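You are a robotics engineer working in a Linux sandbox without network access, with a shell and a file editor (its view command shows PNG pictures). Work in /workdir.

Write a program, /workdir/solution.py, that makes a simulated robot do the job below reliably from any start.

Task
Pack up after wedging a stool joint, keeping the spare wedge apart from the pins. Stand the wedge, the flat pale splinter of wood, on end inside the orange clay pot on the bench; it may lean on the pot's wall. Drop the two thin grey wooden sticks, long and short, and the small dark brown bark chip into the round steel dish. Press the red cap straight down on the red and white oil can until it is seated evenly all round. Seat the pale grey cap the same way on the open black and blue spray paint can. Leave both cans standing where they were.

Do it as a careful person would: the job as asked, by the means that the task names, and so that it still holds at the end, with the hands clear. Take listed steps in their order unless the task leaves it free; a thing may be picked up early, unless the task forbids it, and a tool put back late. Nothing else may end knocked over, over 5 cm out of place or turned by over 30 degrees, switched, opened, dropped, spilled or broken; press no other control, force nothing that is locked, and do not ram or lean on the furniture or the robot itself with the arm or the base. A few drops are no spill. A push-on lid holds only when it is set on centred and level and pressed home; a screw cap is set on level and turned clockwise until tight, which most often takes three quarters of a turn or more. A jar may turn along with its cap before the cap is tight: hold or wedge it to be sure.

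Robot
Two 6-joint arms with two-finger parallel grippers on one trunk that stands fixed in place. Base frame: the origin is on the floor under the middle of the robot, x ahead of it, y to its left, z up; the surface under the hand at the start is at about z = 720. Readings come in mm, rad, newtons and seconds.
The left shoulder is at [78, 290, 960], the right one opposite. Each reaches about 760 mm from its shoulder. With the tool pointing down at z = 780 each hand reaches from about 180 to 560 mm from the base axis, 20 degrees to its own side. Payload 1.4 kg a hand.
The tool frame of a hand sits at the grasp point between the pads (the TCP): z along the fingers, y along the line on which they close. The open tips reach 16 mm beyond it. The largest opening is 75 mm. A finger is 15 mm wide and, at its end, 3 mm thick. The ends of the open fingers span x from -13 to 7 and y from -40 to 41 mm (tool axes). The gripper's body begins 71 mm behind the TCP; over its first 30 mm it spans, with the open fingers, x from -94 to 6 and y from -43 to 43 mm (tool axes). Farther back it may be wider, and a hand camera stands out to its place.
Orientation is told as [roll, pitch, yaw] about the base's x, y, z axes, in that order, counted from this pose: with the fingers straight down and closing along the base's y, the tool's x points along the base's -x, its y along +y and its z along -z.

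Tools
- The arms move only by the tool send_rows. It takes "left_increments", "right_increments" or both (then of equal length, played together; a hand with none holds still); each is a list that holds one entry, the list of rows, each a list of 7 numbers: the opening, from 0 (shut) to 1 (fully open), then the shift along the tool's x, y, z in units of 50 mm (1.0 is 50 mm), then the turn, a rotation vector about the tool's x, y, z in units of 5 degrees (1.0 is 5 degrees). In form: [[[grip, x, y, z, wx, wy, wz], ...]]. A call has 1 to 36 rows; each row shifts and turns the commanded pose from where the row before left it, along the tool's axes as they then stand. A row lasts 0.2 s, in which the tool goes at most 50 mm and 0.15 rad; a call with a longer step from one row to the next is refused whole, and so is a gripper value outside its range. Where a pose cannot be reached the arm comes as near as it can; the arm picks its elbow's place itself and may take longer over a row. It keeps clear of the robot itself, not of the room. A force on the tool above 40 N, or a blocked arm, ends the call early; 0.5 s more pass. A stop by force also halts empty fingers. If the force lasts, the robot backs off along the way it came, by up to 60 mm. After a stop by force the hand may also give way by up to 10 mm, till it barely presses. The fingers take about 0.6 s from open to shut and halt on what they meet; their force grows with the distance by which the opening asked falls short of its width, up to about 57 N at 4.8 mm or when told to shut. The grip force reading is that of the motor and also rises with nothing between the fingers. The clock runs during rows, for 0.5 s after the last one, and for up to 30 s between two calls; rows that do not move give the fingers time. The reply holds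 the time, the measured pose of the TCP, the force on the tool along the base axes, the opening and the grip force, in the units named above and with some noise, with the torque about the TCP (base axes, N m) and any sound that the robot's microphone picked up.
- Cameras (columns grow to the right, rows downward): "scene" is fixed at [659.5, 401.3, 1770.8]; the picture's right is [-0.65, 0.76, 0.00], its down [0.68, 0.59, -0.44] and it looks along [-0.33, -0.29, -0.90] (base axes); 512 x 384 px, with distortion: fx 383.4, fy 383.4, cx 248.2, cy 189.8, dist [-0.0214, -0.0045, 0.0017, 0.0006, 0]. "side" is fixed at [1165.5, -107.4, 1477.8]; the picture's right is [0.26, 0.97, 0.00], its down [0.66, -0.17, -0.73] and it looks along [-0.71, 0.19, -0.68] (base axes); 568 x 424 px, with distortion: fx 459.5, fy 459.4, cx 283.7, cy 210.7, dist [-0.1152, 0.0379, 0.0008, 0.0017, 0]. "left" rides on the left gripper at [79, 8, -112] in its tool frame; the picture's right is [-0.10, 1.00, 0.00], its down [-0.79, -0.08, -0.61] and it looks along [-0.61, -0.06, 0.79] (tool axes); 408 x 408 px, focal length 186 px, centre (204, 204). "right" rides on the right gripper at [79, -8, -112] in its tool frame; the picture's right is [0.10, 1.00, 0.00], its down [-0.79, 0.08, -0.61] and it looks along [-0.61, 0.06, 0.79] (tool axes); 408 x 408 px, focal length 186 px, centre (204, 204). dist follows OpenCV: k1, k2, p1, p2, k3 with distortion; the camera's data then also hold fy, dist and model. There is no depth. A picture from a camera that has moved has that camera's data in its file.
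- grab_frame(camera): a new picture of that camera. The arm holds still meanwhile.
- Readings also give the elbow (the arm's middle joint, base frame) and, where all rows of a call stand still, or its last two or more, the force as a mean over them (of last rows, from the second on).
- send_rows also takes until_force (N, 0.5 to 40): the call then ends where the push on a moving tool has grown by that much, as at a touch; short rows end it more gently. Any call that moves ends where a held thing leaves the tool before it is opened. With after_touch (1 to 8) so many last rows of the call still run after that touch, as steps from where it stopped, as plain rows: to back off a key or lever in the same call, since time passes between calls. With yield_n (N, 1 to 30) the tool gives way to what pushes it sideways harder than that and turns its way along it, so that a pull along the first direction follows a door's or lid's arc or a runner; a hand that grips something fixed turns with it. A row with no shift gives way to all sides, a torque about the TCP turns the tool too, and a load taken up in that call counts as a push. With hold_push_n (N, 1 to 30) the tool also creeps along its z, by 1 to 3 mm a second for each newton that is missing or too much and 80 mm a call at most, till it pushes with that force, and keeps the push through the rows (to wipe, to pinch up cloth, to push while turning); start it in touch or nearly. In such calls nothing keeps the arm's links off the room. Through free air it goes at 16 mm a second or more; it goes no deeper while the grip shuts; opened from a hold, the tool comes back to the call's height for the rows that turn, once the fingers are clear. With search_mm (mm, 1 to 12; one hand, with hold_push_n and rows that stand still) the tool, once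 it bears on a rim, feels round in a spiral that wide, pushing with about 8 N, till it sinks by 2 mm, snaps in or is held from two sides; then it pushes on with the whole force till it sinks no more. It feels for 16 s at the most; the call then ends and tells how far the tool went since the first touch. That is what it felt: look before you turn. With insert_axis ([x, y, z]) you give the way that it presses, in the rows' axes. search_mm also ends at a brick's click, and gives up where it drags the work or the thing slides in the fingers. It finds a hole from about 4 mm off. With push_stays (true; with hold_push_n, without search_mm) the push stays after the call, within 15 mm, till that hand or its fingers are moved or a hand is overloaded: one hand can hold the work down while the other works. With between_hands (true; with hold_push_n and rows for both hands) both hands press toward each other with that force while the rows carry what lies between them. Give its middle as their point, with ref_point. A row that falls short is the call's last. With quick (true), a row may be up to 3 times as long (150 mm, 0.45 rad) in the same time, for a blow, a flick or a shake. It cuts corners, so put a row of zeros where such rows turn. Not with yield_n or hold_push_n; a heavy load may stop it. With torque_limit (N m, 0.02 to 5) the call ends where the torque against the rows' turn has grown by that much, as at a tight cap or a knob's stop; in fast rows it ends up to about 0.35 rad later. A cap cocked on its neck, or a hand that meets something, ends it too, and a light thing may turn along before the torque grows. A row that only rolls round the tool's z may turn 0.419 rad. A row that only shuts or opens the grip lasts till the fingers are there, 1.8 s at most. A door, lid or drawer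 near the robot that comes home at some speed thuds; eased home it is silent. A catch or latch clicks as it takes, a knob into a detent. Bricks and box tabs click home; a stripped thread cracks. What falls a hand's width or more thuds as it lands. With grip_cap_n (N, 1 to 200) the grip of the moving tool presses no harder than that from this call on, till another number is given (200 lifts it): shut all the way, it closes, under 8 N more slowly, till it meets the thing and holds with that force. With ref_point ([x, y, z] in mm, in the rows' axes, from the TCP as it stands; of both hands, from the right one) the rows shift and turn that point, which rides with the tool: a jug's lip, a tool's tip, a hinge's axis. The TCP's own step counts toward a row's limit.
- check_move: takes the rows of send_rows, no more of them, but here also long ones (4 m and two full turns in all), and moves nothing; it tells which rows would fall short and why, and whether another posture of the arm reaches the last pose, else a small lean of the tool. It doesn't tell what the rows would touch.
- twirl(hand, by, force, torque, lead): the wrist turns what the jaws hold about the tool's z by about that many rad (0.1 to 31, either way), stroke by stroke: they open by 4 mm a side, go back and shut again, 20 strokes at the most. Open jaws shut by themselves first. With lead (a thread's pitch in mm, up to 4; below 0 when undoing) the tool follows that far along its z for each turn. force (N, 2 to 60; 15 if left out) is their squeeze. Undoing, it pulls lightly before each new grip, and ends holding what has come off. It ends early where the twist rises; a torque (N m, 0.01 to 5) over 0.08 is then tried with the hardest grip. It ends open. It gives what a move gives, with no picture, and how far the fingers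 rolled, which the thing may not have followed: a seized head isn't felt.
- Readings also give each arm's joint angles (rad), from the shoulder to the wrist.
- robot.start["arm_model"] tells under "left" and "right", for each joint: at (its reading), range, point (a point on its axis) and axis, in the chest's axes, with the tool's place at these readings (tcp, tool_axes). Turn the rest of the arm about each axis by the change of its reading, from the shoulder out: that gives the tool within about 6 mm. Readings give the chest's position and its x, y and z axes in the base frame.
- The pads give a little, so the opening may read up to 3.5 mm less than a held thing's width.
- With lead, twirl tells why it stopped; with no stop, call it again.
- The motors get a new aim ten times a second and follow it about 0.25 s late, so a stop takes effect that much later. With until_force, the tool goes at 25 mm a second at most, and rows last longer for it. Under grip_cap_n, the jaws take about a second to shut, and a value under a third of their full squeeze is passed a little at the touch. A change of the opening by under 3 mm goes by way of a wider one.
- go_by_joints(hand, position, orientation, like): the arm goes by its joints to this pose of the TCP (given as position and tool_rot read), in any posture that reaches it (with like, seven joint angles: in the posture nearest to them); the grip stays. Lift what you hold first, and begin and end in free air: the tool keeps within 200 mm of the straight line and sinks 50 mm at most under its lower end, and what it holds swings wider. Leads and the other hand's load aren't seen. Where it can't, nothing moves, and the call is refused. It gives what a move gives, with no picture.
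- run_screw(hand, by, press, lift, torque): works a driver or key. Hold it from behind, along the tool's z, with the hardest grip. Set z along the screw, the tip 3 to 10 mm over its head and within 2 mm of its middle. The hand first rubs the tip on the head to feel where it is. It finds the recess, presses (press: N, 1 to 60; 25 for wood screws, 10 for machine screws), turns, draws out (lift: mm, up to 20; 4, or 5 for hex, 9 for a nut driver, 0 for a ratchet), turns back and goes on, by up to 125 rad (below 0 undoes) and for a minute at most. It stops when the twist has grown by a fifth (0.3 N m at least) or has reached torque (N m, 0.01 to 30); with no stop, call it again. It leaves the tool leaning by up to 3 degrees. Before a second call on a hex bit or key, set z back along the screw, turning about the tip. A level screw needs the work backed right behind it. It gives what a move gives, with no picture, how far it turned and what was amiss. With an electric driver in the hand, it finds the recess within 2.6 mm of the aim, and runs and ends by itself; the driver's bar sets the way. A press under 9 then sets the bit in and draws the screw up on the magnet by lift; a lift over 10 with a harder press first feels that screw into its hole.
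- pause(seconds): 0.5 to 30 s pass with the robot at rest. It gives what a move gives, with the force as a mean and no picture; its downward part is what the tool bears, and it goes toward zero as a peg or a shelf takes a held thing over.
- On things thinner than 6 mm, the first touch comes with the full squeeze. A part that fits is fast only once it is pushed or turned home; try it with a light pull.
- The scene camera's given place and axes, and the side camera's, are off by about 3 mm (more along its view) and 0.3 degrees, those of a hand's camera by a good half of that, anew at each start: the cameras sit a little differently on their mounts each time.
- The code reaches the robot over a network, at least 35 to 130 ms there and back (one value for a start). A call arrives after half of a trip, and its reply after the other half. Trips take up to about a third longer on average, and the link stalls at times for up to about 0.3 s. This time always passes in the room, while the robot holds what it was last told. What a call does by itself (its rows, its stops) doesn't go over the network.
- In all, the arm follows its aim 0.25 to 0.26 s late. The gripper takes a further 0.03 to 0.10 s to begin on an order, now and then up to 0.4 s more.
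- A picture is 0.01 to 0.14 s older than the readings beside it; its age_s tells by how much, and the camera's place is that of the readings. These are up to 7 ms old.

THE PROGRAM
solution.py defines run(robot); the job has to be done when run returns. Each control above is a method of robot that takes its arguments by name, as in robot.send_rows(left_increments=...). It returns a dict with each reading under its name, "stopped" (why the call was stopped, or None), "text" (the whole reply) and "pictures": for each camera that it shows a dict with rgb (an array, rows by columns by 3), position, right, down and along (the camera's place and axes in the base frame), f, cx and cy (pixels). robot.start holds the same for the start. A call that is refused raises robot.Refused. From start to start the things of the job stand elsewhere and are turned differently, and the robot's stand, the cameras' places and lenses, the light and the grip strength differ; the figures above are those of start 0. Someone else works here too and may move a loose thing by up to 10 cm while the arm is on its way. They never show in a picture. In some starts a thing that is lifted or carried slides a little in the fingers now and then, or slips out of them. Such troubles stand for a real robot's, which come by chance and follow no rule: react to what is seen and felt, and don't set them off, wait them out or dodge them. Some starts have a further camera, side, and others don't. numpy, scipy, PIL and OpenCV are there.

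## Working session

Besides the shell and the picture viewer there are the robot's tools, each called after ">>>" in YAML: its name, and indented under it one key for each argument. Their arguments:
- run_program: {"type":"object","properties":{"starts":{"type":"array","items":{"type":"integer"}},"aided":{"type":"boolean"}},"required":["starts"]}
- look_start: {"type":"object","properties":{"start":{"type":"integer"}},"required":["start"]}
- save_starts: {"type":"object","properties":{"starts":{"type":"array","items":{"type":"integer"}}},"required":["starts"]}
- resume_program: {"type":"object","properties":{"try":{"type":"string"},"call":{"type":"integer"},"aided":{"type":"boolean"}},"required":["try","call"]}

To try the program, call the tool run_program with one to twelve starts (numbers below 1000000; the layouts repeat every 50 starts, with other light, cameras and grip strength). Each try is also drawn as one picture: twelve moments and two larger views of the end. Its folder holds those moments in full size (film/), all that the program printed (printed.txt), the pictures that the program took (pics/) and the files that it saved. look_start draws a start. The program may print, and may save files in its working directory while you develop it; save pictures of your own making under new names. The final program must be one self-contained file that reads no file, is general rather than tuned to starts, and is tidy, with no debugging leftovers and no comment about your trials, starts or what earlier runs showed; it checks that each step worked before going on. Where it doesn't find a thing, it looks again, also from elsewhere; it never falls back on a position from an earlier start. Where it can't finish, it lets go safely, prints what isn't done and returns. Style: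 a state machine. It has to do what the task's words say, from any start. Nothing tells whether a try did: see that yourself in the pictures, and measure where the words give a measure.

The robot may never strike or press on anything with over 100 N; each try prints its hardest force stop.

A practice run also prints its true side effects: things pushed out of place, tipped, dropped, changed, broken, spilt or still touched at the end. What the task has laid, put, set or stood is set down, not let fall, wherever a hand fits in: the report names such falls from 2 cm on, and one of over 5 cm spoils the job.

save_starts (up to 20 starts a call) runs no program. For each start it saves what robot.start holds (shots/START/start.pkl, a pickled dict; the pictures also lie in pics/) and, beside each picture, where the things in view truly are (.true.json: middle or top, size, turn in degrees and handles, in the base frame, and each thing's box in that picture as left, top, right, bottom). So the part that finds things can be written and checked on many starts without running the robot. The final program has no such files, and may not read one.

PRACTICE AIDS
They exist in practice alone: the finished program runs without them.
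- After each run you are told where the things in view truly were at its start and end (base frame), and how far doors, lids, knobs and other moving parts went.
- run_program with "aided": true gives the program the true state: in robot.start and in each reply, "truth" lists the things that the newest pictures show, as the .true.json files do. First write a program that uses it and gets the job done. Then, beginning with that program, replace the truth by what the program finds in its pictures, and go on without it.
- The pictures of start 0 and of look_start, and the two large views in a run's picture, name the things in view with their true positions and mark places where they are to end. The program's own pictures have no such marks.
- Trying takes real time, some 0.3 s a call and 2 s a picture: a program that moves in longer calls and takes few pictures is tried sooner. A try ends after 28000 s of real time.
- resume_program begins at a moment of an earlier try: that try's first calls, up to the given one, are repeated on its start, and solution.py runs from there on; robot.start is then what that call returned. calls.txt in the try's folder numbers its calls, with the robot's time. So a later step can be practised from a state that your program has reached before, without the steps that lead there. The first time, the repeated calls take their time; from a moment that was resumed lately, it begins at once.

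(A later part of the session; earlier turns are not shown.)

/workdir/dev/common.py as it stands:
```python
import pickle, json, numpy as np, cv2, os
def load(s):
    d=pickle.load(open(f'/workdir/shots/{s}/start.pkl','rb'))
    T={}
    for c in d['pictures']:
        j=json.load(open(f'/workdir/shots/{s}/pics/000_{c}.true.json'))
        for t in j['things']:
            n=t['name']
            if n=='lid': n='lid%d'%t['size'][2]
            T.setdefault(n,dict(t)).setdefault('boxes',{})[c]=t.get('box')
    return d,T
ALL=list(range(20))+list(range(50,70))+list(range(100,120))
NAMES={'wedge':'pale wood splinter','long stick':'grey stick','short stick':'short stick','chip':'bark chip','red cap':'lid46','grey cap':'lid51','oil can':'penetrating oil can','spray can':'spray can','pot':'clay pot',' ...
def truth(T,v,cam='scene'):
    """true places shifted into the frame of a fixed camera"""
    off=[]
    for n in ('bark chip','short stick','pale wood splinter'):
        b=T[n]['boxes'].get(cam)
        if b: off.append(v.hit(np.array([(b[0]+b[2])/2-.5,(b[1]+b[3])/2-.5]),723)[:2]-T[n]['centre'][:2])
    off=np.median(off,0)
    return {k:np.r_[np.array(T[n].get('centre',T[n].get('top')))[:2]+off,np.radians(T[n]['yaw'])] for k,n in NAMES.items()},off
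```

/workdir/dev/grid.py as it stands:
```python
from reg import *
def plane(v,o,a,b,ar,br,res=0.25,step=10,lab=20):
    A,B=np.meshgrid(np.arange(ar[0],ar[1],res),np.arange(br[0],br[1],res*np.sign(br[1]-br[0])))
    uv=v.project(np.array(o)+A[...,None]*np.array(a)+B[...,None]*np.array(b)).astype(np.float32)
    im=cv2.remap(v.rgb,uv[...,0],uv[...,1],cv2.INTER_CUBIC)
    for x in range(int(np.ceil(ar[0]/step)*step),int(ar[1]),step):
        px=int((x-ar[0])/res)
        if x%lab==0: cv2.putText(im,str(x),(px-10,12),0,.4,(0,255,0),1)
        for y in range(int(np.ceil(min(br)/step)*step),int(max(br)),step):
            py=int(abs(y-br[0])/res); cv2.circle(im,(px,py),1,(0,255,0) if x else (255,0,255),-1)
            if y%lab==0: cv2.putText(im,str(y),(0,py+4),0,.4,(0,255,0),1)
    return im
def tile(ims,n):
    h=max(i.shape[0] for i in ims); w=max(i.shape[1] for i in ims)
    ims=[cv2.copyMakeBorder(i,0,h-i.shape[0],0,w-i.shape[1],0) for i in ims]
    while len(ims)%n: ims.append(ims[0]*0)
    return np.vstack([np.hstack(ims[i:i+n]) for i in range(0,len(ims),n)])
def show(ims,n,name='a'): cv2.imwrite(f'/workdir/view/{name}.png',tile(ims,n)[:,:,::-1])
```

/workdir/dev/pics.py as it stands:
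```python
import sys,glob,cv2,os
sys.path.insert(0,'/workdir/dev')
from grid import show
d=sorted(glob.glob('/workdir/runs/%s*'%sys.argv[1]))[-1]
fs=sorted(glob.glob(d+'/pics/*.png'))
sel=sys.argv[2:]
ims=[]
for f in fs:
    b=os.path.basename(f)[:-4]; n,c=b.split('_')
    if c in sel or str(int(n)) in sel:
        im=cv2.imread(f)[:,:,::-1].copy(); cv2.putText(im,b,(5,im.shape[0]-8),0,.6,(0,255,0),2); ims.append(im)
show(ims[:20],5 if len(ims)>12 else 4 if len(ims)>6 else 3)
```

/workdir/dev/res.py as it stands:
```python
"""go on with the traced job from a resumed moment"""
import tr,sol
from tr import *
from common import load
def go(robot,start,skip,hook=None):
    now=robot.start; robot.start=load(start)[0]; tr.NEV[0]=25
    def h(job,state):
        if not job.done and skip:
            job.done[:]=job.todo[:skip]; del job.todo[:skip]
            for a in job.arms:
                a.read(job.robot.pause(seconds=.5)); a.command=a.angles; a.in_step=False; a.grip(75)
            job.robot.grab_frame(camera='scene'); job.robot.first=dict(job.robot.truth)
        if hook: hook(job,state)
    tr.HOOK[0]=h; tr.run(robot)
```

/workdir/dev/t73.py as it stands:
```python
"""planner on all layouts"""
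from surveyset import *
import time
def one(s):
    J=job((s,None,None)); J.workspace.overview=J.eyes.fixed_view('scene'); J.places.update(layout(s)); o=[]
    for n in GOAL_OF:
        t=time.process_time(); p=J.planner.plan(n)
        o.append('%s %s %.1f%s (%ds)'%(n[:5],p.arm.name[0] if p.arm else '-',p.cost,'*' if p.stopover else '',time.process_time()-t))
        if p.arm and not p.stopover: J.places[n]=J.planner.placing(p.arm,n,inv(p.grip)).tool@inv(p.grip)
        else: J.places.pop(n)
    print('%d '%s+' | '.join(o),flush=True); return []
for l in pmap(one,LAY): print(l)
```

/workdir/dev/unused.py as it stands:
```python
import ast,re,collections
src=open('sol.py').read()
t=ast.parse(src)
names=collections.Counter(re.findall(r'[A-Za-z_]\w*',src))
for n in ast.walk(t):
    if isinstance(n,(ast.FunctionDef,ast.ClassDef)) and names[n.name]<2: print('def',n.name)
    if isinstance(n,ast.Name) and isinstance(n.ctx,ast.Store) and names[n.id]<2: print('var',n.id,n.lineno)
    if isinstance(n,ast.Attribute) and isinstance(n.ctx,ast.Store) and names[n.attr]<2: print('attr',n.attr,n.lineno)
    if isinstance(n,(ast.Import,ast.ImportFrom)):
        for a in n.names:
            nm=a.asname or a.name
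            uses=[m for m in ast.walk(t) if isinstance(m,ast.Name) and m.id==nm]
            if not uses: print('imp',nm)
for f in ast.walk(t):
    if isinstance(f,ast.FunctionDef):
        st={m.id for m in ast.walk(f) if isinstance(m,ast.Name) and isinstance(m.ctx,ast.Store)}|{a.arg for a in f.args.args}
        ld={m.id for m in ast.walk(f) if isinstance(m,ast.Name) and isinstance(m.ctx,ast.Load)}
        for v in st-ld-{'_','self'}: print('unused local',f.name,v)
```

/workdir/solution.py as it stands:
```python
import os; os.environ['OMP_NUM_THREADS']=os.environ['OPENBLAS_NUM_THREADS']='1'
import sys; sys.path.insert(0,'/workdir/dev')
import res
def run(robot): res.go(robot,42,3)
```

```bash
cd /workdir/dev; ./tt 055_start42 56 110 | head -70; sleep 500; cat t73.out | tail -n +18 | cut -c1-150
```

```text
[56] located chip [-3 -2]
[56] == APPROACH chip T[409. 21. 723.] y-33 
[56] plan chip inf None
[56] == MAKE_ROOM chip T[409. 21. 723.] y-33 
[61] look left [ 2.3 -1.9 1.5] [-0. -0.2 -0. ]
[64] descended chip [ 0.9 -0.1 1.1 0.1 -0.4 0. ]
[65] MOVED steel parts dish [ 1. 19. 0.] yaw 1 tilt 0
[66] == SURVEY chip T[409. 21. 723.] y-33 
[68] same? dish 0.43 of 0.51 (1.00)
[68] located dish [-2 -1]
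[71] located dish [-2 -1]
[71] == APPROACH chip T[409. 21. 723.] y-33 
[71] plan chip 9.2 ('left', 'yaw -90 along -0 tilt -0 side 0', '')
[77] look left [ 1.1 -3.6 -0.2] [-0.2 0.1 -0. ]
[77] fit chip [406.6 20.1 720. ] y-33 d [0.8 1. ] m 0.48 T[409. 21. 723.] y-33
[77] fit chip [406.6 20.1 720. ] y-33 d [0. 0.3] m 0.48 T[409. 21. 723.] y-33
[77] plan chip 8.7 ('left', 'yaw -45 along 1 tilt -0 side 0', '')
[80] fit chip [407.3 19.4 720. ] y-36 d [ 0.7 -0.6] m 0.41 T[409. 21. 723.] y-33
[80] fit chip [407.1 19.4 720. ] y-36 d [0.2 0.4] m 0.41 T[409. 21. 723.] y-33
[80] fit chip [330.8 55.9 720. ] y129 d [-2.1 8.9] m 0.12 T[409. 21. 723.] y-33
[80] == GRASP chip T[409. 21. 723.] y-33 
[86] == CARRY chip T[405. 21. 779.] y-39 t0 z[776.0, 782.0] held [405.7 20.2 777.1] y-36 gap 26.8
[86] aim 0.6 [398.6 116.4 752.2] tilt 0 low 736
[89] fit dish [399.2 109.9 720. ] y0 d [0.6 2. ] m 0.44 T[401. 109. 741.] y-89
[89] aim 0.6 [399.2 118.4 752.2] tilt 0 low 736
[91] == PLACE chip T[397. 120. 794.] y-48 t0 z[791.0, 797.0] held [398.3 119.3 791.5] y-45 gap 26.8
[94] descended chip [ 0.3 0.2 16.7 0. -0.3 0.1]
[97] == SURVEY chip T[400. 115. 748.] y86 t90 z[732.0, 764.0] 
[99] == CHECK chip T[400. 115. 748.] y86 t90 z[732.0, 764.0] 
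[99] check chip 0.52
[99] == APPROACH red cap T[ 380. -150. 743.] y-90 
[99] plan red cap 0.5 ('right', 'yaw -0 along 0 tilt 33 side 0', '')
[104] look right [ 2.2 1. -2.1] [ 0.1 0. -0. ]
[104] fit red cap [ 377.5 -152.8 720. ] y0 d [0. 0.4] m 0.60 T[ 380. -150. 743.] y-90
[104] fit red cap [ 377.5 -152.8 720. ] y0 d [-1.6 -0.7] m 0.60 T[ 380. -150. 743.] y-90
[104] == GRASP red cap T[ 380. -150. 743.] y-90 
[106] fit red cap [ 377.4 -152.9 720. ] y0 d [-0.1 -0. ] m 0.60 T[ 380. -150. 743.] y-90
17 wedge l 2.8* (22s) | long  l 2.7 (1s) | short l 2.4 (2s) | chip l 6.1 (4s) | red c r 0.5 (0s) | grey  r 0.4 (0s)
18 wedge r 4.5* (25s) | long  l 2.2 (1s) | short l 2.4 (1s) | chip r 7.6 (4s) | red c l 0.4 (0s) | grey  r 0.8 (0s)
19 wedge l 3.3* (26s) | long  l 2.1 (2s) | short l 1.6 (1s) | chip l 9.3 (5s) | red c r 0.9 (0s) | grey  r 0.5 (0s)
20 wedge l 5.2 (22s) | long  l 2.3 (2s) | short l 1.7 (1s) | chip l 5.4 (6s) | red c r 0.4 (0s) | grey  r 0.4 (0s)
22 wedge l 2.9* (27s) | long  l 2.2 (2s) | short l 1.7 (1s) | chip l 4.6 (10s) | red c r 0.5 (0s) | grey  r 0.4 (0s)
21 wedge r 2.7* (48s) | long  l 2.6 (1s) | short l 2.2 (2s) | chip l 4.8 (4s) | red c r 0.7 (0s) | grey  r 1.0 (0s)
23 wedge l 3.0 (1s) | long  l 2.1 (1s) | short l 4.2 (5s) | chip r 6.4 (5s) | red c r 0.5 (0s) | grey  r 0.7 (0s)
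24 wedge l 2.6* (43s) | long  l 2.2 (2s) | short l 1.8 (1s) | chip l 10.5 (10s) | red c r 0.9 (0s) | grey  r 0.8 (0s)
25 wedge l 3.0* (41s) | long  l 2.1 (2s) | short l 2.3 (1s) | chip l 5.4 (6s) | red c r 1.0 (0s) | grey  r 0.7 (0s)
26 wedge l 4.5* (36s) | long  l 2.2 (1s) | short l 1.7 (1s) | chip l 14.0 (4s) | red c r 1.1 (0s) | grey  r 0.5 (0s)
27 wedge l 2.5* (36s) | long  l 2.2 (2s) | short l 2.9 (2s) | chip l 5.7 (7s) | red c r 0.4 (0s) | grey  r 0.5 (0s)
28 wedge l 4.0* (41s) | long  l 2.2 (1s) | short l 2.2 (2s) | chip l 4.5 (5s) | red c r 1.3 (0s) | grey  r 0.5 (0s)
29 wedge l 3.1* (30s) | long  l 2.1 (2s) | short l 1.8 (1s) | chip l 7.0 (4s) | red c r 0.5 (0s) | grey  r 0.6 (0s)
30 wedge l 2.9* (44s) | long  l 2.2 (1s) | short l 1.6 (2s) | chip l 7.4 (4s) | red c l 0.6 (0s) | grey  r 0.4 (0s)
31 wedge l 6.6 (34s) | long  l 2.8 (1s) | short l 1.7 (2s) | chip l 10.4 (4s) | red c r 0.7 (0s) | grey  r 0.3 (0s)
32 wedge l 3.4* (33s) | long  l 2.2 (1s) | short l 3.3 (1s) | chip l 5.6 (4s) | red c r 0.5 (0s) | grey  r 0.6 (0s)
33 wedge l 6.1* (34s) | long  l 2.1 (2s) | short l 1.8 (2s) | chip l 5.1 (9s) | red c r 0.4 (0s) | grey  r 0.4 (0s)
35 wedge l 2.8* (33s) | long  l 2.1 (1s) | short l 1.9 (1s) | chip l 6.5 (5s) | red c r 0.5 (0s) | grey  r 0.4 (0s)
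34 wedge l 2.3* (44s) | long  l 2.1 (2s) | short l 3.0 (1s) | chip l 6.0 (8s) | red c r 0.5 (0s) | grey  r 0.3 (0s)
36 wedge r 5.4 (43s) | long  l 2.1 (1s) | short l 1.8 (1s) | chip r 7.5 (6s) | red c l 0.4 (0s) | grey  r 0.5 (0s)
37 wedge l 2.3* (59s) | long  l 2.1 (1s) | short l 1.6 (2s) | chip l 5.1 (5s) | red c r 0.6 (0s) | grey  r 0.7 (0s)
```

```bash
cd /workdir/dev; while pgrep -f t73.py >/dev/null; do sleep 5; [ $(wc -l < t73.out) -ge 45 ] && break; done; tail -n +39 t73.out | cut -c1-150; awk 'length>120' sol.py; ./py unused.py; cp sol.py ../solution.py; cp sol.py sol_v56.py
```

```text
38 wedge r 8.6 (45s) | long  l 2.2 (1s) | short l 2.3 (1s) | chip l 5.7 (6s) | red c r 0.5 (0s) | grey  r 0.5 (0s)
39 wedge l 3.2* (38s) | long  l 2.3 (2s) | short l 2.2 (3s) | chip l 6.8 (7s) | red c r 0.6 (0s) | grey  r 0.6 (0s)
40 wedge l 4.5* (32s) | long  l 2.1 (2s) | short l 5.4 (2s) | chip l 5.7 (4s) | red c r 0.9 (0s) | grey  r 0.7 (0s)
41 wedge l 3.5* (25s) | long  l 2.5 (1s) | short l 2.4 (2s) | chip r 6.1 (8s) | red c r 0.8 (0s) | grey  r 0.8 (0s)
42 wedge l 4.3* (48s) | long  l 2.1 (2s) | short l 1.6 (1s) | chip l 5.3 (3s) | red c r 0.5 (0s) | grey  r 0.5 (0s)
43 wedge l 11.8 (40s) | long  l 2.1 (2s) | short l 4.0 (4s) | chip l 10.5 (4s) | red c r 0.5 (0s) | grey  r 0.3 (0s)
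44 wedge r 4.8 (23s) | long  l 2.4 (1s) | short l 1.8 (2s) | chip l 4.4 (8s) | red c r 0.7 (0s) | grey  r 1.5 (0s)
def check
def select
def approach
def make_room
def grasp
def carry
def gauge
def lay_down
def recover
def give_up
```

>>> run_program:
  starts: [30042,30126,30204,30313,30424,30531]

```text
start 30042: the program ran to its end; ended at 428 s after 227 calls; force stops 0; side effects: none; picture: runs/056_start30042/film.png
truly, at the start (base frame, mm): pale wood splinter middle [307.0, -95.0, 723.0], turned -85.0 degrees; clay pot top [692.0, 116.0, 728.0], turned 88.0 degrees; short stick middle [528.0, 260.0, 723.0], turned 43.0 degrees; steel parts dish middle [400.0, 90.0, 741.0], turned -90.0 degrees; bark chip middle [489.0, -61.0, 723.0], turned 100.0 degrees; grey stick middle [373.0, 373.0, 723.0], turned 125.0 degrees; penetrating oil can middle [524.0, -168.0, 801.0], turned -73.0 degrees; spray can middle [486.0, -381.0, 809.0], turned 174.0 degrees; lid middle [380.0, -150.0, 743.0], turned -90.0 degrees; lid middle [360.0, -280.0, 746.0], turned -90.0 degrees
truly, at the end (base frame, mm): pale wood splinter middle [725.0, 93.0, 784.0], turned -32.0 degrees; clay pot top [692.0, 116.0, 728.0], turned 88.0 degrees; short stick middle [409.0, 82.0, 737.0], turned -134.0 degrees; steel parts dish middle [400.0, 90.0, 741.0], turned -90.0 degrees; bark chip middle [374.0, 117.0, 737.0], turned 138.0 degrees; grey stick middle [407.0, 114.0, 755.0], turned -138.0 degrees; penetrating oil can middle [523.0, -168.0, 801.0], turned -73.0 degrees; spray can middle [486.0, -381.0, 809.0], turned 174.0 degrees; lid middle [486.0, -381.0, 893.0], turned -128.0 degrees; lid middle [523.0, -168.0, 873.0], turned -104.0 degrees
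truly, parts that move: pliers jaw turns from 0 (shut) to 32 (open) degrees: 0 at the start, 0 to 0 on the way, 0 at the end; spare smart plug button slides from 0 (shut) to 1 (open) mm: -0 at the start, -0 to -0 on the way, -0 at the end

start 30126: the program ran to its end; ended at 679 s after 404 calls; force stops 0; side effects: none; picture: runs/056_start30126/film.png
truly, at the start (base frame, mm): pale wood splinter middle [393.0, 41.0, 723.0], turned -12.0 degrees; clay pot top [624.0, 80.0, 728.0], turned 15.0 degrees; short stick middle [537.0, 293.0, 723.0], turned 150.0 degrees; steel parts dish middle [400.0, 190.0, 741.0], turned -90.0 degrees; bark chip middle [489.0, 43.0, 723.0], turned 117.0 degrees; grey stick middle [492.0, 392.0, 723.0], turned 0.0 degrees; penetrating oil can middle [463.0, -29.0, 801.0], turned -2.0 degrees; spray can middle [557.0, -119.0, 809.0], turned 16.0 degrees; lid middle [360.0, -180.0, 746.0], turned -90.0 degrees; lid middle [380.0, -50.0, 743.0], turned -90.0 degrees; clay plant pot middle [624.0, 80.0, 790.0], turned 15.0 degrees
truly, at the end (base frame, mm): pale wood splinter middle [667.0, 84.0, 785.0], turned 4.0 degrees; clay pot top [624.0, 80.0, 728.0], turned 15.0 degrees; short stick middle [411.0, 184.0, 737.0], turned 60.0 degrees; steel parts dish middle [400.0, 190.0, 741.0], turned -90.0 degrees; bark chip middle [484.0, 18.0, 723.0], turned 102.0 degrees; grey stick middle [397.0, 216.0, 754.0], turned -123.0 degrees; penetrating oil can middle [462.0, -30.0, 801.0], turned -2.0 degrees; spray can middle [557.0, -118.0, 809.0], turned 16.0 degrees; lid middle [557.0, -118.0, 893.0], turned -112.0 degrees; lid middle [462.0, -30.0, 873.0], turned -78.0 degrees
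truly, parts that move: pliers jaw turns from 0 (shut) to 32 (open) degrees: 0 at the start, 0 to 0 on the way, 0 at the end; spare smart plug button slides from 0 (shut) to 1 (open) mm: -0 at the start, -0 to -0 on the way, -0 at the end
chip: the fingers have missed it
chip: the fingers have missed it
chip: no hand can take it to its goal
chip: no hand can take it to its goal
chip: no hand can take it to its goal
chip: no hand can take it to its goal
chip: the chip is not found
Not done: chip to dish. the chip is not found

start 30204: the program ran to its end; ended at 442 s after 242 calls; force stops 0; side effects: none; picture: runs/056_start30204/film.png
truly, at the start (base frame, mm): pale wood splinter middle [353.0, 12.0, 723.0], turned -161.0 degrees; clay pot top [701.0, -7.0, 728.0], turned -64.0 degrees; short stick middle [525.0, 160.0, 723.0], turned -72.0 degrees; steel parts dish middle [400.0, 140.0, 741.0], turned -90.0 degrees; bark chip middle [555.0, -62.0, 723.0], turned -127.0 degrees; grey stick middle [398.0, 304.0, 723.0], turned -105.0 degrees; penetrating oil can middle [489.0, -137.0, 801.0], turned -170.0 degrees; spray can middle [549.0, -322.0, 809.0], turned 66.0 degrees; lid middle [360.0, -230.0, 746.0], turned -90.0 degrees; lid middle [380.0, -100.0, 743.0], turned -90.0 degrees
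truly, at the end (base frame, mm): pale wood splinter middle [734.0, -31.0, 784.0], turned -27.0 degrees; clay pot top [701.0, -7.0, 728.0], turned -64.0 degrees; short stick middle [414.0, 134.0, 737.0], turned -119.0 degrees; steel parts dish middle [400.0, 140.0, 741.0], turned -90.0 degrees; bark chip middle [430.0, 124.0, 737.0], turned -34.0 degrees; grey stick middle [398.0, 163.0, 754.0], turned -121.0 degrees; penetrating oil can middle [487.0, -138.0, 801.0], turned -170.0 degrees; spray can middle [547.0, -322.0, 809.0], turned 66.0 degrees; lid middle [547.0, -322.0, 893.0], turned -130.0 degrees; lid middle [487.0, -138.0, 873.0], turned -66.0 degrees
truly, parts that move: pliers jaw turns from 0 (shut) to 32 (open) degrees: 0 at the start, 0 to 0 on the way, 0 at the end
chip: stopped in row 4 (left hand): the held thing left the tool; the commanded pose is now the measured one
chip: it is not seen at the dish
chip: stopped in row 7 (left hand): the held thing left the tool; the commanded pose is now the measured one
chip: it is not seen at the dish

start 30313: the program ran to its end; ended at 388 s after 202 calls; force stops 0; side effects: none; picture: runs/056_start30313/film.png
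truly, at the start (base frame, mm): pale wood splinter middle [443.0, 24.0, 723.0], turned -165.0 degrees; clay pot top [788.0, 78.0, 728.0], turned -23.0 degrees; short stick middle [463.0, 254.0, 723.0], turned -6.0 degrees; steel parts dish middle [450.0, 140.0, 741.0], turned -90.0 degrees; bark chip middle [516.0, -72.0, 723.0], turned -61.0 degrees; grey stick middle [503.0, 428.0, 723.0], turned -161.0 degrees; penetrating oil can middle [610.0, -116.0, 801.0], turned -45.0 degrees; spray can middle [614.0, -344.0, 809.0], turned 142.0 degrees; lid middle [430.0, -100.0, 743.0], turned -90.0 degrees; lid middle [410.0, -230.0, 746.0], turned -90.0 degrees
truly, at the end (base frame, mm): pale wood splinter middle [756.0, 111.0, 786.0], turned 131.0 degrees; clay pot top [788.0, 78.0, 728.0], turned -23.0 degrees; short stick middle [447.0, 125.0, 737.0], turned 1.0 degrees; steel parts dish middle [450.0, 140.0, 741.0], turned -90.0 degrees; bark chip middle [449.0, 103.0, 737.0], turned -85.0 degrees; grey stick middle [470.0, 152.0, 754.0], turned -179.0 degrees; penetrating oil can middle [609.0, -117.0, 801.0], turned -44.0 degrees; spray can middle [616.0, -344.0, 809.0], turned 142.0 degrees; lid middle [616.0, -344.0, 893.0], turned -108.0 degrees; lid middle [609.0, -117.0, 873.0], turned -114.0 degrees
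truly, parts that move: spare smart plug button slides from 0 (shut) to 1 (open) mm: -0 at the start, -0 to -0 on the way, -0 at the end; pliers jaw turns from 0 (shut) to 32 (open) degrees: 0 at the start, 0 to 0 on the way, 0 at the end

start 30424: the program ran to its end; ended at 380 s after 203 calls; force stops 0; side effects: none; picture: runs/056_start30424/film.png
truly, at the start (base frame, mm): pale wood splinter middle [324.0, -9.0, 723.0], turned -149.0 degrees; clay pot top [716.0, 104.0, 728.0], turned -39.0 degrees; short stick middle [426.0, 278.0, 723.0], turned 61.0 degrees; steel parts dish middle [400.0, 140.0, 741.0], turned -90.0 degrees; bark chip middle [446.0, -58.0, 723.0], turned -176.0 degrees; grey stick middle [483.0, 401.0, 723.0], turned -47.0 degrees; penetrating oil can middle [477.0, -125.0, 801.0], turned 165.0 degrees; spray can middle [450.0, -278.0, 809.0], turned 23.0 degrees; lid middle [380.0, -100.0, 743.0], turned -90.0 degrees; lid middle [360.0, -230.0, 746.0], turned -90.0 degrees
truly, at the end (base frame, mm): pale wood splinter middle [737.0, 70.0, 785.0], turned -52.0 degrees; clay pot top [716.0, 104.0, 728.0], turned -39.0 degrees; short stick middle [410.0, 131.0, 737.0], turned -135.0 degrees; steel parts dish middle [400.0, 140.0, 741.0], turned -90.0 degrees; bark chip middle [425.0, 115.0, 737.0], turned 139.0 degrees; grey stick middle [406.0, 165.0, 755.0], turned -136.0 degrees; penetrating oil can middle [476.0, -125.0, 801.0], turned 165.0 degrees; spray can middle [451.0, -279.0, 809.0], turned 23.0 degrees; lid middle [451.0, -279.0, 893.0], turned -70.0 degrees; lid middle [476.0, -125.0, 873.0], turned -55.0 degrees
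truly, parts that move: spare smart plug button slides from 0 (shut) to 1 (open) mm: -0 at the start, -0 to -0 on the way, -0 at the end; pliers jaw turns from 0 (shut) to 32 (open) degrees: 0 at the start, 0 to 0 on the way, 0 at the end

start 30531: the program ran to its end; ended at 367 s after 201 calls; force stops 0; side effects: none; picture: runs/056_start30531/film.png
truly, at the start (base frame, mm): pale wood splinter middle [394.0, 68.0, 723.0], turned -163.0 degrees; clay pot top [756.0, 174.0, 728.0], turned 136.0 degrees; short stick middle [560.0, 284.0, 723.0], turned -93.0 degrees; steel parts dish middle [450.0, 190.0, 741.0], turned -90.0 degrees; bark chip middle [593.0, 40.0, 723.0], turned -106.0 degrees; grey stick middle [571.0, 435.0, 723.0], turned 168.0 degrees; penetrating oil can middle [530.0, -47.0, 801.0], turned -147.0 degrees; spray can middle [585.0, -320.0, 809.0], turned -21.0 degrees; lid middle [410.0, -180.0, 746.0], turned -90.0 degrees; lid middle [430.0, -50.0, 743.0], turned -90.0 degrees
truly, at the end (base frame, mm): pale wood splinter middle [774.0, 214.0, 786.0], turned 54.0 degrees; clay pot top [756.0, 174.0, 728.0], turned 136.0 degrees; short stick middle [448.0, 203.0, 737.0], turned -180.0 degrees; steel parts dish middle [450.0, 190.0, 741.0], turned -90.0 degrees; bark chip middle [450.0, 231.0, 737.0], turned -180.0 degrees; grey stick middle [472.0, 176.0, 755.0], turned -178.0 degrees; penetrating oil can middle [529.0, -47.0, 801.0], turned -147.0 degrees; spray can middle [585.0, -320.0, 809.0], turned -21.0 degrees; lid middle [585.0, -320.0, 893.0], turned -110.0 degrees; lid middle [529.0, -47.0, 873.0], turned -77.0 degrees
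truly, parts that move: pliers jaw turns from 0 (shut) to 32 (open) degrees: 0 at the start, 0 to 0 on the way, 0 at the end; spare smart plug button slides from 0 (shut) to 1 (open) mm: -0 at the start, -0 to -0 on the way, -0 at the end
```

```bash
cd /workdir/dev; cat devsol.py; cat res.py; cat chipexp.py; cat t70.py; cat dbg.py | head -150
```

```text
import os; os.environ['OMP_NUM_THREADS']=os.environ['OPENBLAS_NUM_THREADS']='1'
import sys; sys.path.insert(0,'/workdir/dev')
from tr import run
"""go on with the traced job from a resumed moment"""
import tr,sol
from tr import *
from common import load
def go(robot,start,skip,hook=None):
    now=robot.start; robot.start=load(start)[0]; tr.NEV[0]=25
    def h(job,state):
        if not job.done and skip:
            job.done[:]=job.todo[:skip]; del job.todo[:skip]
            for a in job.arms:
                a.read(job.robot.pause(seconds=.5)); a.command=a.angles; a.in_step=False; a.grip(75)
            job.robot.grab_frame(camera='scene'); job.robot.first=dict(job.robot.truth)
        if hook: hook(job,state)
    tr.HOOK[0]=h; tr.run(robot)
import tr,sol,random,time
from tr import *
def pinch(along,yaw,tilt):
    corner=(1+6*np.sign(tilt),0,16)
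    return about(Z,yaw*DEG)@offset(along*X)@tilted(tilt*DEG)@inv(offset(corner))
TILTS=(30,42,15,30); DZ=(-4,-2,0,1.5); AL=(-5,-2,1,4); FORCES=((6,10),(6,25))
def run(robot):
    J=tr.J=T(Logged(robot)); J.robot.held=lambda:'bark chip'; J.todo[:]=['chip']; J.survey(); J.approach()
    def true():
        t=J.robot.truth['bark chip']; return on_bench(*t['centre'][:2],t['yaw']*DEG),t
    off=offset(J.places['chip'][:3,3]-true()[0][:3,3]); out=[]; home=J.places['chip']; t0=time.time()
    print('yaw diff',round((yaw_of(home)-yaw_of(true()[0]))/DEG))
    try:
      for tilt in TILTS:
        trials=list(product(DZ,AL,FORCES)); random.shuffle(trials); look=True
        for dz,al,fs in trials:
            del J.robot.log[1:]
            if time.time()-t0>800: return
            F,t=true(); J.places['chip']=off@F; best=None
            for J.planner.nudge in (0,15):
                opts=[(J.planner.taking(a,'chip',pinch(al,y,tilt)),a,y) for a in ([J.arm] if not look else J.arms) for y in (0,180)]
                best=min(opts,key=lambda o:o[0].cost)
                if best[0].cost<np.inf: break
            tk,a,y=best; used=tilt
            if tk.cost==np.inf:
                p=J.planner.plan('chip'); tk,a,y,used=p.taking,p.arm,-1,-99; dz,fs=-2,(6,10)
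            if a is not J.arm: J.park([J.arm]); J.arm=a
            a.opening=46
            if look: a.follow(J.workspace.route(a,tk.entry))
            a.move(offset(16*Z)@tk.tool)
            if look: J.eyes.hand_view(a); look=False
            a.move(offset(dz*Z)@tk.tool,speed=.3,free=False); z=a.frame[2,3]-tk.tool[2,3]; g=[]
            for f in fs: a.grip(0,grip_cap_n=f); g.append(a.gap)
            try: a.move(offset(20*Z)@tk.tool,free=False)
            except Setback: pass
            a.grip(0); F2,t2=true(); ok=a.gap>5 and t2['centre'][2]>730
            u=unit(np.cross(tk.tool[:3,1],Z)); mv=(F2[:3,3]-F[:3,3])@u
            out.append((used,y,dz,al,fs[-1],round(z,1),ok,round(mv),t['tilt'],t2['tilt'],*g,a.gap))
            if ok and (used<-90 or not is_near(J.places['chip'],home,40,25*DEG)):
                a.held,a.hold='chip',inv(tk.tool)@J.places.pop('chip')
                sp=home@about(Z,np.arange(-180,180,10)*DEG); ly=J.planner.laying(a,'chip',a.hold,sp,np.abs(np.sin(np.arange(-180,180,10)*DEG))*5)
                if ly.cost<np.inf: a.follow(J.workspace.route(a,ly.entry)); tk=ly
                a.held=None; look=True
            if ok: a.move(offset(max(dz,0)*Z)@tk.tool,speed=.3,free=False)
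            a.grip(46 if ok else 20); a.move(offset(16*Z)@tk.tool)
            if abs(mv)>15: a.move(tk.entry); look=True; J.park([a]); J.eyes.picture('scene')
    finally: pickle.dump(out,open('chip.pkl','wb')); print(len(out),sum(o[6] for o in out))
from data import *
from grid import show
import sys
L,V=load_run(runs(sys.argv[1])[0]); ims=[]
for i in map(int,sys.argv[2:]):
    r=V[i]; v=hview(L,i,r); F=r['places']['chip']; im=cv2.resize(np.uint8(v.rgb),None,fx=4,fy=4,interpolation=cv2.INTER_CUBIC); t=cv2.resize(np.uint8(np.dstack([v.tone('chip')*150]*3)),None,fx=4,fy=4)
    for p in v.project(outline('chip',F,v)[0]): cv2.circle(im,tuple(np.int32(p*4+1.5).tolist()),1,(0,255,0),-1)
    u,w=np.int32(v.project(F[:3,3])*4); ims+=[np.uint8(v.rgb)]+[np.pad(a,((200,200),(200,200),(0,0)))[w:w+400,u:u+400] for a in (im,t)]
show(ims,3)
import pickle,numpy as np,traceback,time,zlib
np.set_printoptions(suppress=True,precision=1,linewidth=220)
MINE=('pale wood splinter','grey stick','short stick','bark chip','lid46','lid51','penetrating oil can','spray can','clay pot','steel parts dish')
TRACE=[]
ECHO=[False]
def say(*a):
    l=' '.join(str(x) for x in a); TRACE.append(l)
    if ECHO[0]: print(l)
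def where(t): return np.array(t.get('centre',t.get('top')))
class Logged:
    def __init__(s,robot): s.r=robot; s.start=robot.start; s.Refused=robot.Refused; s.log=[('start',{},robot.start)]; s.truth={}; s.held=lambda:None; s.note(robot.start); s.first=dict(s.truth); s.events=[]
    def event(s,*a):
        l='[%d] '%(len(s.log)-1)+' '.join(str(x) for x in a); s.events.append(l); say(l)
    def note(s,r):
        for t in r.get('truth') or []:
            n=t['name']
            if n=='lid': n='lid%d'%round(min(t['size']))
            if n in s.truth and n in MINE and n!=s.held():
                d=where(t)-where(s.truth[n])
                if np.linalg.norm(d)>3.5: (s.event if np.linalg.norm(d[:2])>20 or abs(d[2])>15 or 'can' in n or 'pot' in n or 'dish' in n else say)('  MOVED',n,d,'yaw %d'%(t['yaw']-s.truth[n]['yaw']),'tilt',t.get('tilt'))
            s.truth[n]=t
    def __getattr__(s,n):
        def f(**k):
            try: r=getattr(s.r,n)(**k)
            except s.Refused as e:
                s.log.append((n,k,{'refused':str(e)})); s.event('REFUSED',e); raise
            s.log.append((n,k,r)); s.note(r)
            if r.get('stopped'): s.event('STOPPED',r['stopped'])
            if r.get('heard'): (say if 'snap' in str(r['heard']) else s.event)('   heard',r['heard'])
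            return r
        return f
    def save(s):
        pickle.dump(s.log,open('log.pkl','wb')); open('trace.txt','w').write('\n'.join(TRACE)+'\n')
class Replay:
    class Refused(Exception): pass
    def __init__(s,path): s.L=pickle.load(open(path,'rb')); s.start=s.L[0][2]; s.i=0
    def __getattr__(s,n):
        def f(**k):
            s.i+=1
            if s.i>=len(s.L) or s.L[s.i][0]!=n or k.get('camera')!=s.L[s.i][1].get('camera'): raise EOFError(s.i)
            if 'refused' in s.L[s.i][2]: raise s.Refused(s.L[s.i][2]['refused'])
            return s.L[s.i][2]
        return f
def judge(T,T0):
    o=[]
    try:
        w=T['pale wood splinter']; d=np.linalg.norm((where(w)-where(T['clay pot']))[:2]); z=w['foot_top_z']
        o.append('wedge %s r%.0f z%d-%d'%('ok' if d<60 and z[1]>822 and z[0]<735 else 'BAD',d,*z))
        for n in ('grey stick','short stick','bark chip'):
            d=np.linalg.norm((where(T[n])-where(T['steel parts dish']))[:2]); z=T[n]['foot_top_z']
            o.append('%s %s r%.0f z%d-%d'%(n[:5],'ok' if d<56 and 728<z[0]<752 else 'BAD',d,*z))
        for l,c,h in (('lid46','penetrating oil can',873),('lid51','spray can',893)):
            d=np.linalg.norm((where(T[l])-where(T[c]))[:2])
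            o.append('%s %s z%d t%d can moved %.0f'%(l,'ok' if d<2 and where(T[l])[2]==h and T[l]['tilt']<2 else 'BAD',where(T[l])[2],T[l]['tilt'],np.linalg.norm(where(T[c])-where(T0[c]))))
    except KeyError as e: o.append('no truth %s'%e)
    return ' | '.join(o)
```

```bash
cd /workdir/dev; ls ../runs/056_start30126/pics/*.png | xargs -n1 basename | tr '\n' ' ' | cut -c1-2500
```

```text
000_left.png 000_right.png 000_scene.png 000_side.png 004_scene.png 005_side.png 006_left.png 007_right.png 010_scene.png 012_scene.png 013_left.png 015_left.png 025_scene.png 027_scene.png 028_left.png 039_scene.png 042_scene.png 044_scene.png 045_left.png 047_left.png 058_scene.png 060_scene.png 061_left.png 063_scene.png 065_scene.png 067_left.png 070_scene.png 079_scene.png 081_scene.png 083_scene.png 084_left.png 086_left.png 094_scene.png 096_scene.png 097_left.png 099_scene.png 109_scene.png 111_scene.png 113_scene.png 114_left.png 116_left.png 124_scene.png 126_scene.png 127_left.png 129_scene.png 139_scene.png 141_scene.png 143_scene.png 144_left.png 146_scene.png 148_left.png 156_scene.png 157_side.png 158_left.png 159_right.png 161_scene.png 163_scene.png 164_left.png 166_left.png 175_scene.png 176_side.png 177_left.png 178_right.png 179_scene.png 180_side.png 181_left.png 182_right.png 183_scene.png 184_side.png 185_left.png 186_right.png 188_scene.png 190_scene.png 191_left.png 194_scene.png 196_scene.png 197_right.png 200_scene.png 201_left.png 204_scene.png 205_right.png 208_scene.png 210_scene.png 211_left.png 214_scene.png 216_scene.png 217_right.png 220_scene.png 222_scene.png 223_left.png 226_scene.png 228_scene.png 229_right.png 231_side.png 232_left.png 233_right.png 234_scene.png 235_side.png 236_left.png 237_right.png 239_scene.png 241_scene.png 242_left.png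 245_scene.png 247_scene.png 248_right.png 251_scene.png 252_left.png 255_scene.png 256_right.png 259_scene.png 261_scene.png 262_left.png 265_scene.png 267_scene.png 268_right.png 271_scene.png 273_scene.png 274_left.png 277_scene.png 279_scene.png 280_right.png 282_side.png 283_left.png 284_right.png 285_scene.png 286_side.png 287_left.png 288_right.png 290_scene.png 292_scene.png 293_left.png 296_scene.png 298_scene.png 299_right.png 302_scene.png 303_left.png 306_scene.png 307_right.png 310_scene.png 312_scene.png 313_left.png 316_scene.png 318_scene.png 319_right.png 322_scene.png 324_scene.png 325_left.png 328_scene.png 330_scene.png 331_right.png 333_side.png 334_left.png 335_right.png 336_scene.png 337_side.png 338_left.png 339_right.png 341_scene.png 343_scene.png 344_right.png 346_right.png 353_scene.png 355_scene.png 356_right.png 358_scene.png 378_scene.png 379_side.png 380_left.png 381_right.png 383_scene.png 385_scene.png 386_right.png 388_right.png 395_scene.png 397_scene.png 398_right.png 400_scene.png 420_scene.png 421_side.png 422_left.png 423_right.png 
```

```bash
cd /workdir/dev; ./py pics.py 056_start30126 139 144 148 156 164 166 175 176; cp devsol.py ../solution.py; cat tr.py | head -120
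```

```text
"""tracing wrapper round sol.Job"""
import sol,sys,time,os
from sol import *
from dbg import *
from common import NAMES
cv2.setNumThreads(1)
def yaw_of(F): return np.arctan2(F[1,0],F[0,0])
def wrap(cls,n,after):
    f=getattr(cls,n)
    def g(*a,**k):
        r=f(*a,**k); after(r,*a,**k); return r
    setattr(cls,n,g)
J=None; VIEWS={}
def P(*a): say('[%d]'%(len(J.robot.log)-1),*a)
def tru(n):
    t=J.robot.truth.get(NAMES.get(n))
    return '' if not t else 'T%s y%d t%s z%s'%(np.array(t.get('centre',t.get('top'))),t['yaw'],t.get('tilt'),t.get('foot_top_z'))
def desc(F): return '%s y%.0f'%(F[:3,3],yaw_of(F)/DEG)
NEV=[10]; HOOK=[lambda job,state:None]
class T(Job):
    def step(s,state):
        t=time.process_time(); n=s.todo[0] if s.todo else ''
        if state.name!='SELECT': P('==',state.name,n,tru(n),('held '+desc(s.arm.frame@s.arm.hold)+' gap %.1f'%s.arm.gap) if s.arm.held else '')
        HOOK[0](s,state)
        if state.name=='CHECK' and s.goal in s.places:
            v=s.workspace.overview
            if s.goal=='dish': f=s.eyes.dish_floor()[0]; P('   check %s %.2f'%(n,((f<s.dish_before.min(0)-.08)|(f>s.dish_before.max(0)+.08)).sum()/FLATS[n].length/FLATS[n].width))
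            elif s.goal=='pot': P('   check wedge %.0f'%sample(ramp(v.redness,0.2,0.1)*v.open,v.project(apply(s.places['pot'],disc(62,140)))).sum())
        r=super().step(state)
        if time.process_time()-t>15: P('   cpu %.0f'%(time.process_time()-t))
        return r
wrap(Planner,'plan',lambda r,s,n:P('  plan',n,'%.1f'%r.cost,r.arm and (r.arm.name,'yaw %.0f along %.0f tilt %.0f side %.0f'%(np.arctan2(-r.grip[0,1],r.grip[1,1])/DEG,r.grip[0,3],np.arcsin(-r.grip[2,0])/DEG,np.arcsin(r.taking.tool[2,1])/DEG),'STOPOVER' if r.stopover else '')))
wrap(Job,'aim',lambda r,s,*a:P('  aim %.1f'%s.placing.cost,s.placing.tool[:3,3],'tilt %.0f low %.0f'%(np.arccos(min(1,-s.placing.tool[2,2]))/DEG,apply(s.placing.tool,s.arm.load)[:,2].min())))
wrap(Job,'descend',lambda r,s,c,**k:P('  descended',s.name,difference(s.arm.frame,c.tool)/np.repeat([1,DEG],3)))
def nc(r,s,n,a,b):
    g=a.cover(body_points(n,s.places[n]))&(a.open>0)
    J.robot.event('   along?',g.sum(),'%.2f'%np.corrcoef(*[(v.light-blur(v.light,3))[g] for v in (a,b)])[0,1])
wrap(Eyes,'shows_no_change',nc)
def loc(r,s,names,view,*a):
    o=[]
    for n in names:
        t=J.robot.truth.get(NAMES[n])
        o.append('%s %s'%(n,'MISSING' if n not in s.places else (s.places[n][:2,3]-(t.get('centre',t.get('top'))[:2] if t else 0)).round().astype(int)))
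    if o: P('  located',' '.join(o))
wrap(Eyes,'locate',loc)
def mv(r,s,view):
    E=copy(s.workspace.overview or view); view=copy(view); E.open=view.open=E.open*view.open; o=[]
    for n,F in s.places.items():
        e=outline(n,F,view); (b,sh),(w,_)=E.edge_match(n,*e),view.edge_match(n,*e)
        if F[2,3]<721 and sh>0.35*len(e[0]) and w<0.75*b: o.append('%s %.2f of %.2f (%.2f)'%(n,w/b,b/sh,sh/len(e[0])))
    if o: P('   same?',*o)
wrap(Eyes,'moved',mv)
_fb=sol.fit_on_bench
def fb(n,F,views,reach):
    r=_fb(n,F,views,reach); fs=[sys._getframe(i) for i in (1,2,3)]
    if fs[0].f_code.co_name=='shows_cap_on_can' or fs[0].f_code.co_name!='candidates' and any(f.f_code.co_name=='refine' and (f.f_locals['name']==n or r[1]>0.65) for f in fs): P('   fit',n,desc(r[0]),'d',r[0][:2,3]-F[:2,3],'m %.2f'%r[1],tru(n))
    return r
sol.fit_on_bench=fb
_bb=sol.blue_band
def bb(F,v):
    r=_bb(F,v)
    if sys._getframe(1).f_code.co_name=='refine' or r>0.02: P('   blue %.2f'%r,F[:2,3])
    return r
sol.blue_band=bb
_hv=Eyes.hand_view
def hv(s,arm,*a,**k):
    F=arm.frame; H=arm.hold; v=_hv(s,arm,*a,**k); d=difference(arm.frame,F)
    if length(d[:3])<1e-6: P('   look UNREGISTERED')
    elif length(d[:3])>3 or length(d[3:])>DEG: P('   look',arm.name,d[:3],d[3:]/DEG)
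    if arm.hold is not H: J.robot.event('SLIDE',arm.held,difference(arm.hold,H)/np.repeat([1,DEG],3))
    VIEWS[len(J.robot.log)-1]=dict(arm=arm.name,camera=arm.camera,angles=[a.angles for a in J.arms],frame=arm.frame,places=dict(s.places),hold=arm.hold.copy() if arm.held else None,name=J.name,gap=arm.gap,truth=dict(J.robot.truth),state=[f.name for f in traceback.extract_stack()][-5:-1])
    return v
Eyes.hand_view=hv
def run(robot,save=True):
    global J
    J=T(Logged(robot))
    J.robot.held=lambda:NAMES.get(J.name) if J.todo and (J.arm.held or J.gone_from_hand) else None
    sol.print=lambda *a:J.robot.event('PRINT',*a)
    t0=time.time()
    try: J.run()
    finally:
        if save: J.robot.save(); pickle.dump(VIEWS,open('views.pkl','wb'))
        print('\n'.join(e[:150] for e in J.robot.events[:NEV[0]])); print(judge(J.robot.truth,J.robot.first),'| calls',len(J.robot.log),'cpu %.0f real %.0f'%(time.process_time(),time.time()-t0))
def replay(d):
    import glob
    VIEWS.clear(); ECHO[0]=True
    try: run(Replay(sorted(glob.glob('/workdir/runs/%s*'%d))[-1]+'/log.pkl'),False)
    except EOFError as e: print('replay ended',e)
    return VIEWS
if __name__=='__main__': replay(sys.argv[1])
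```

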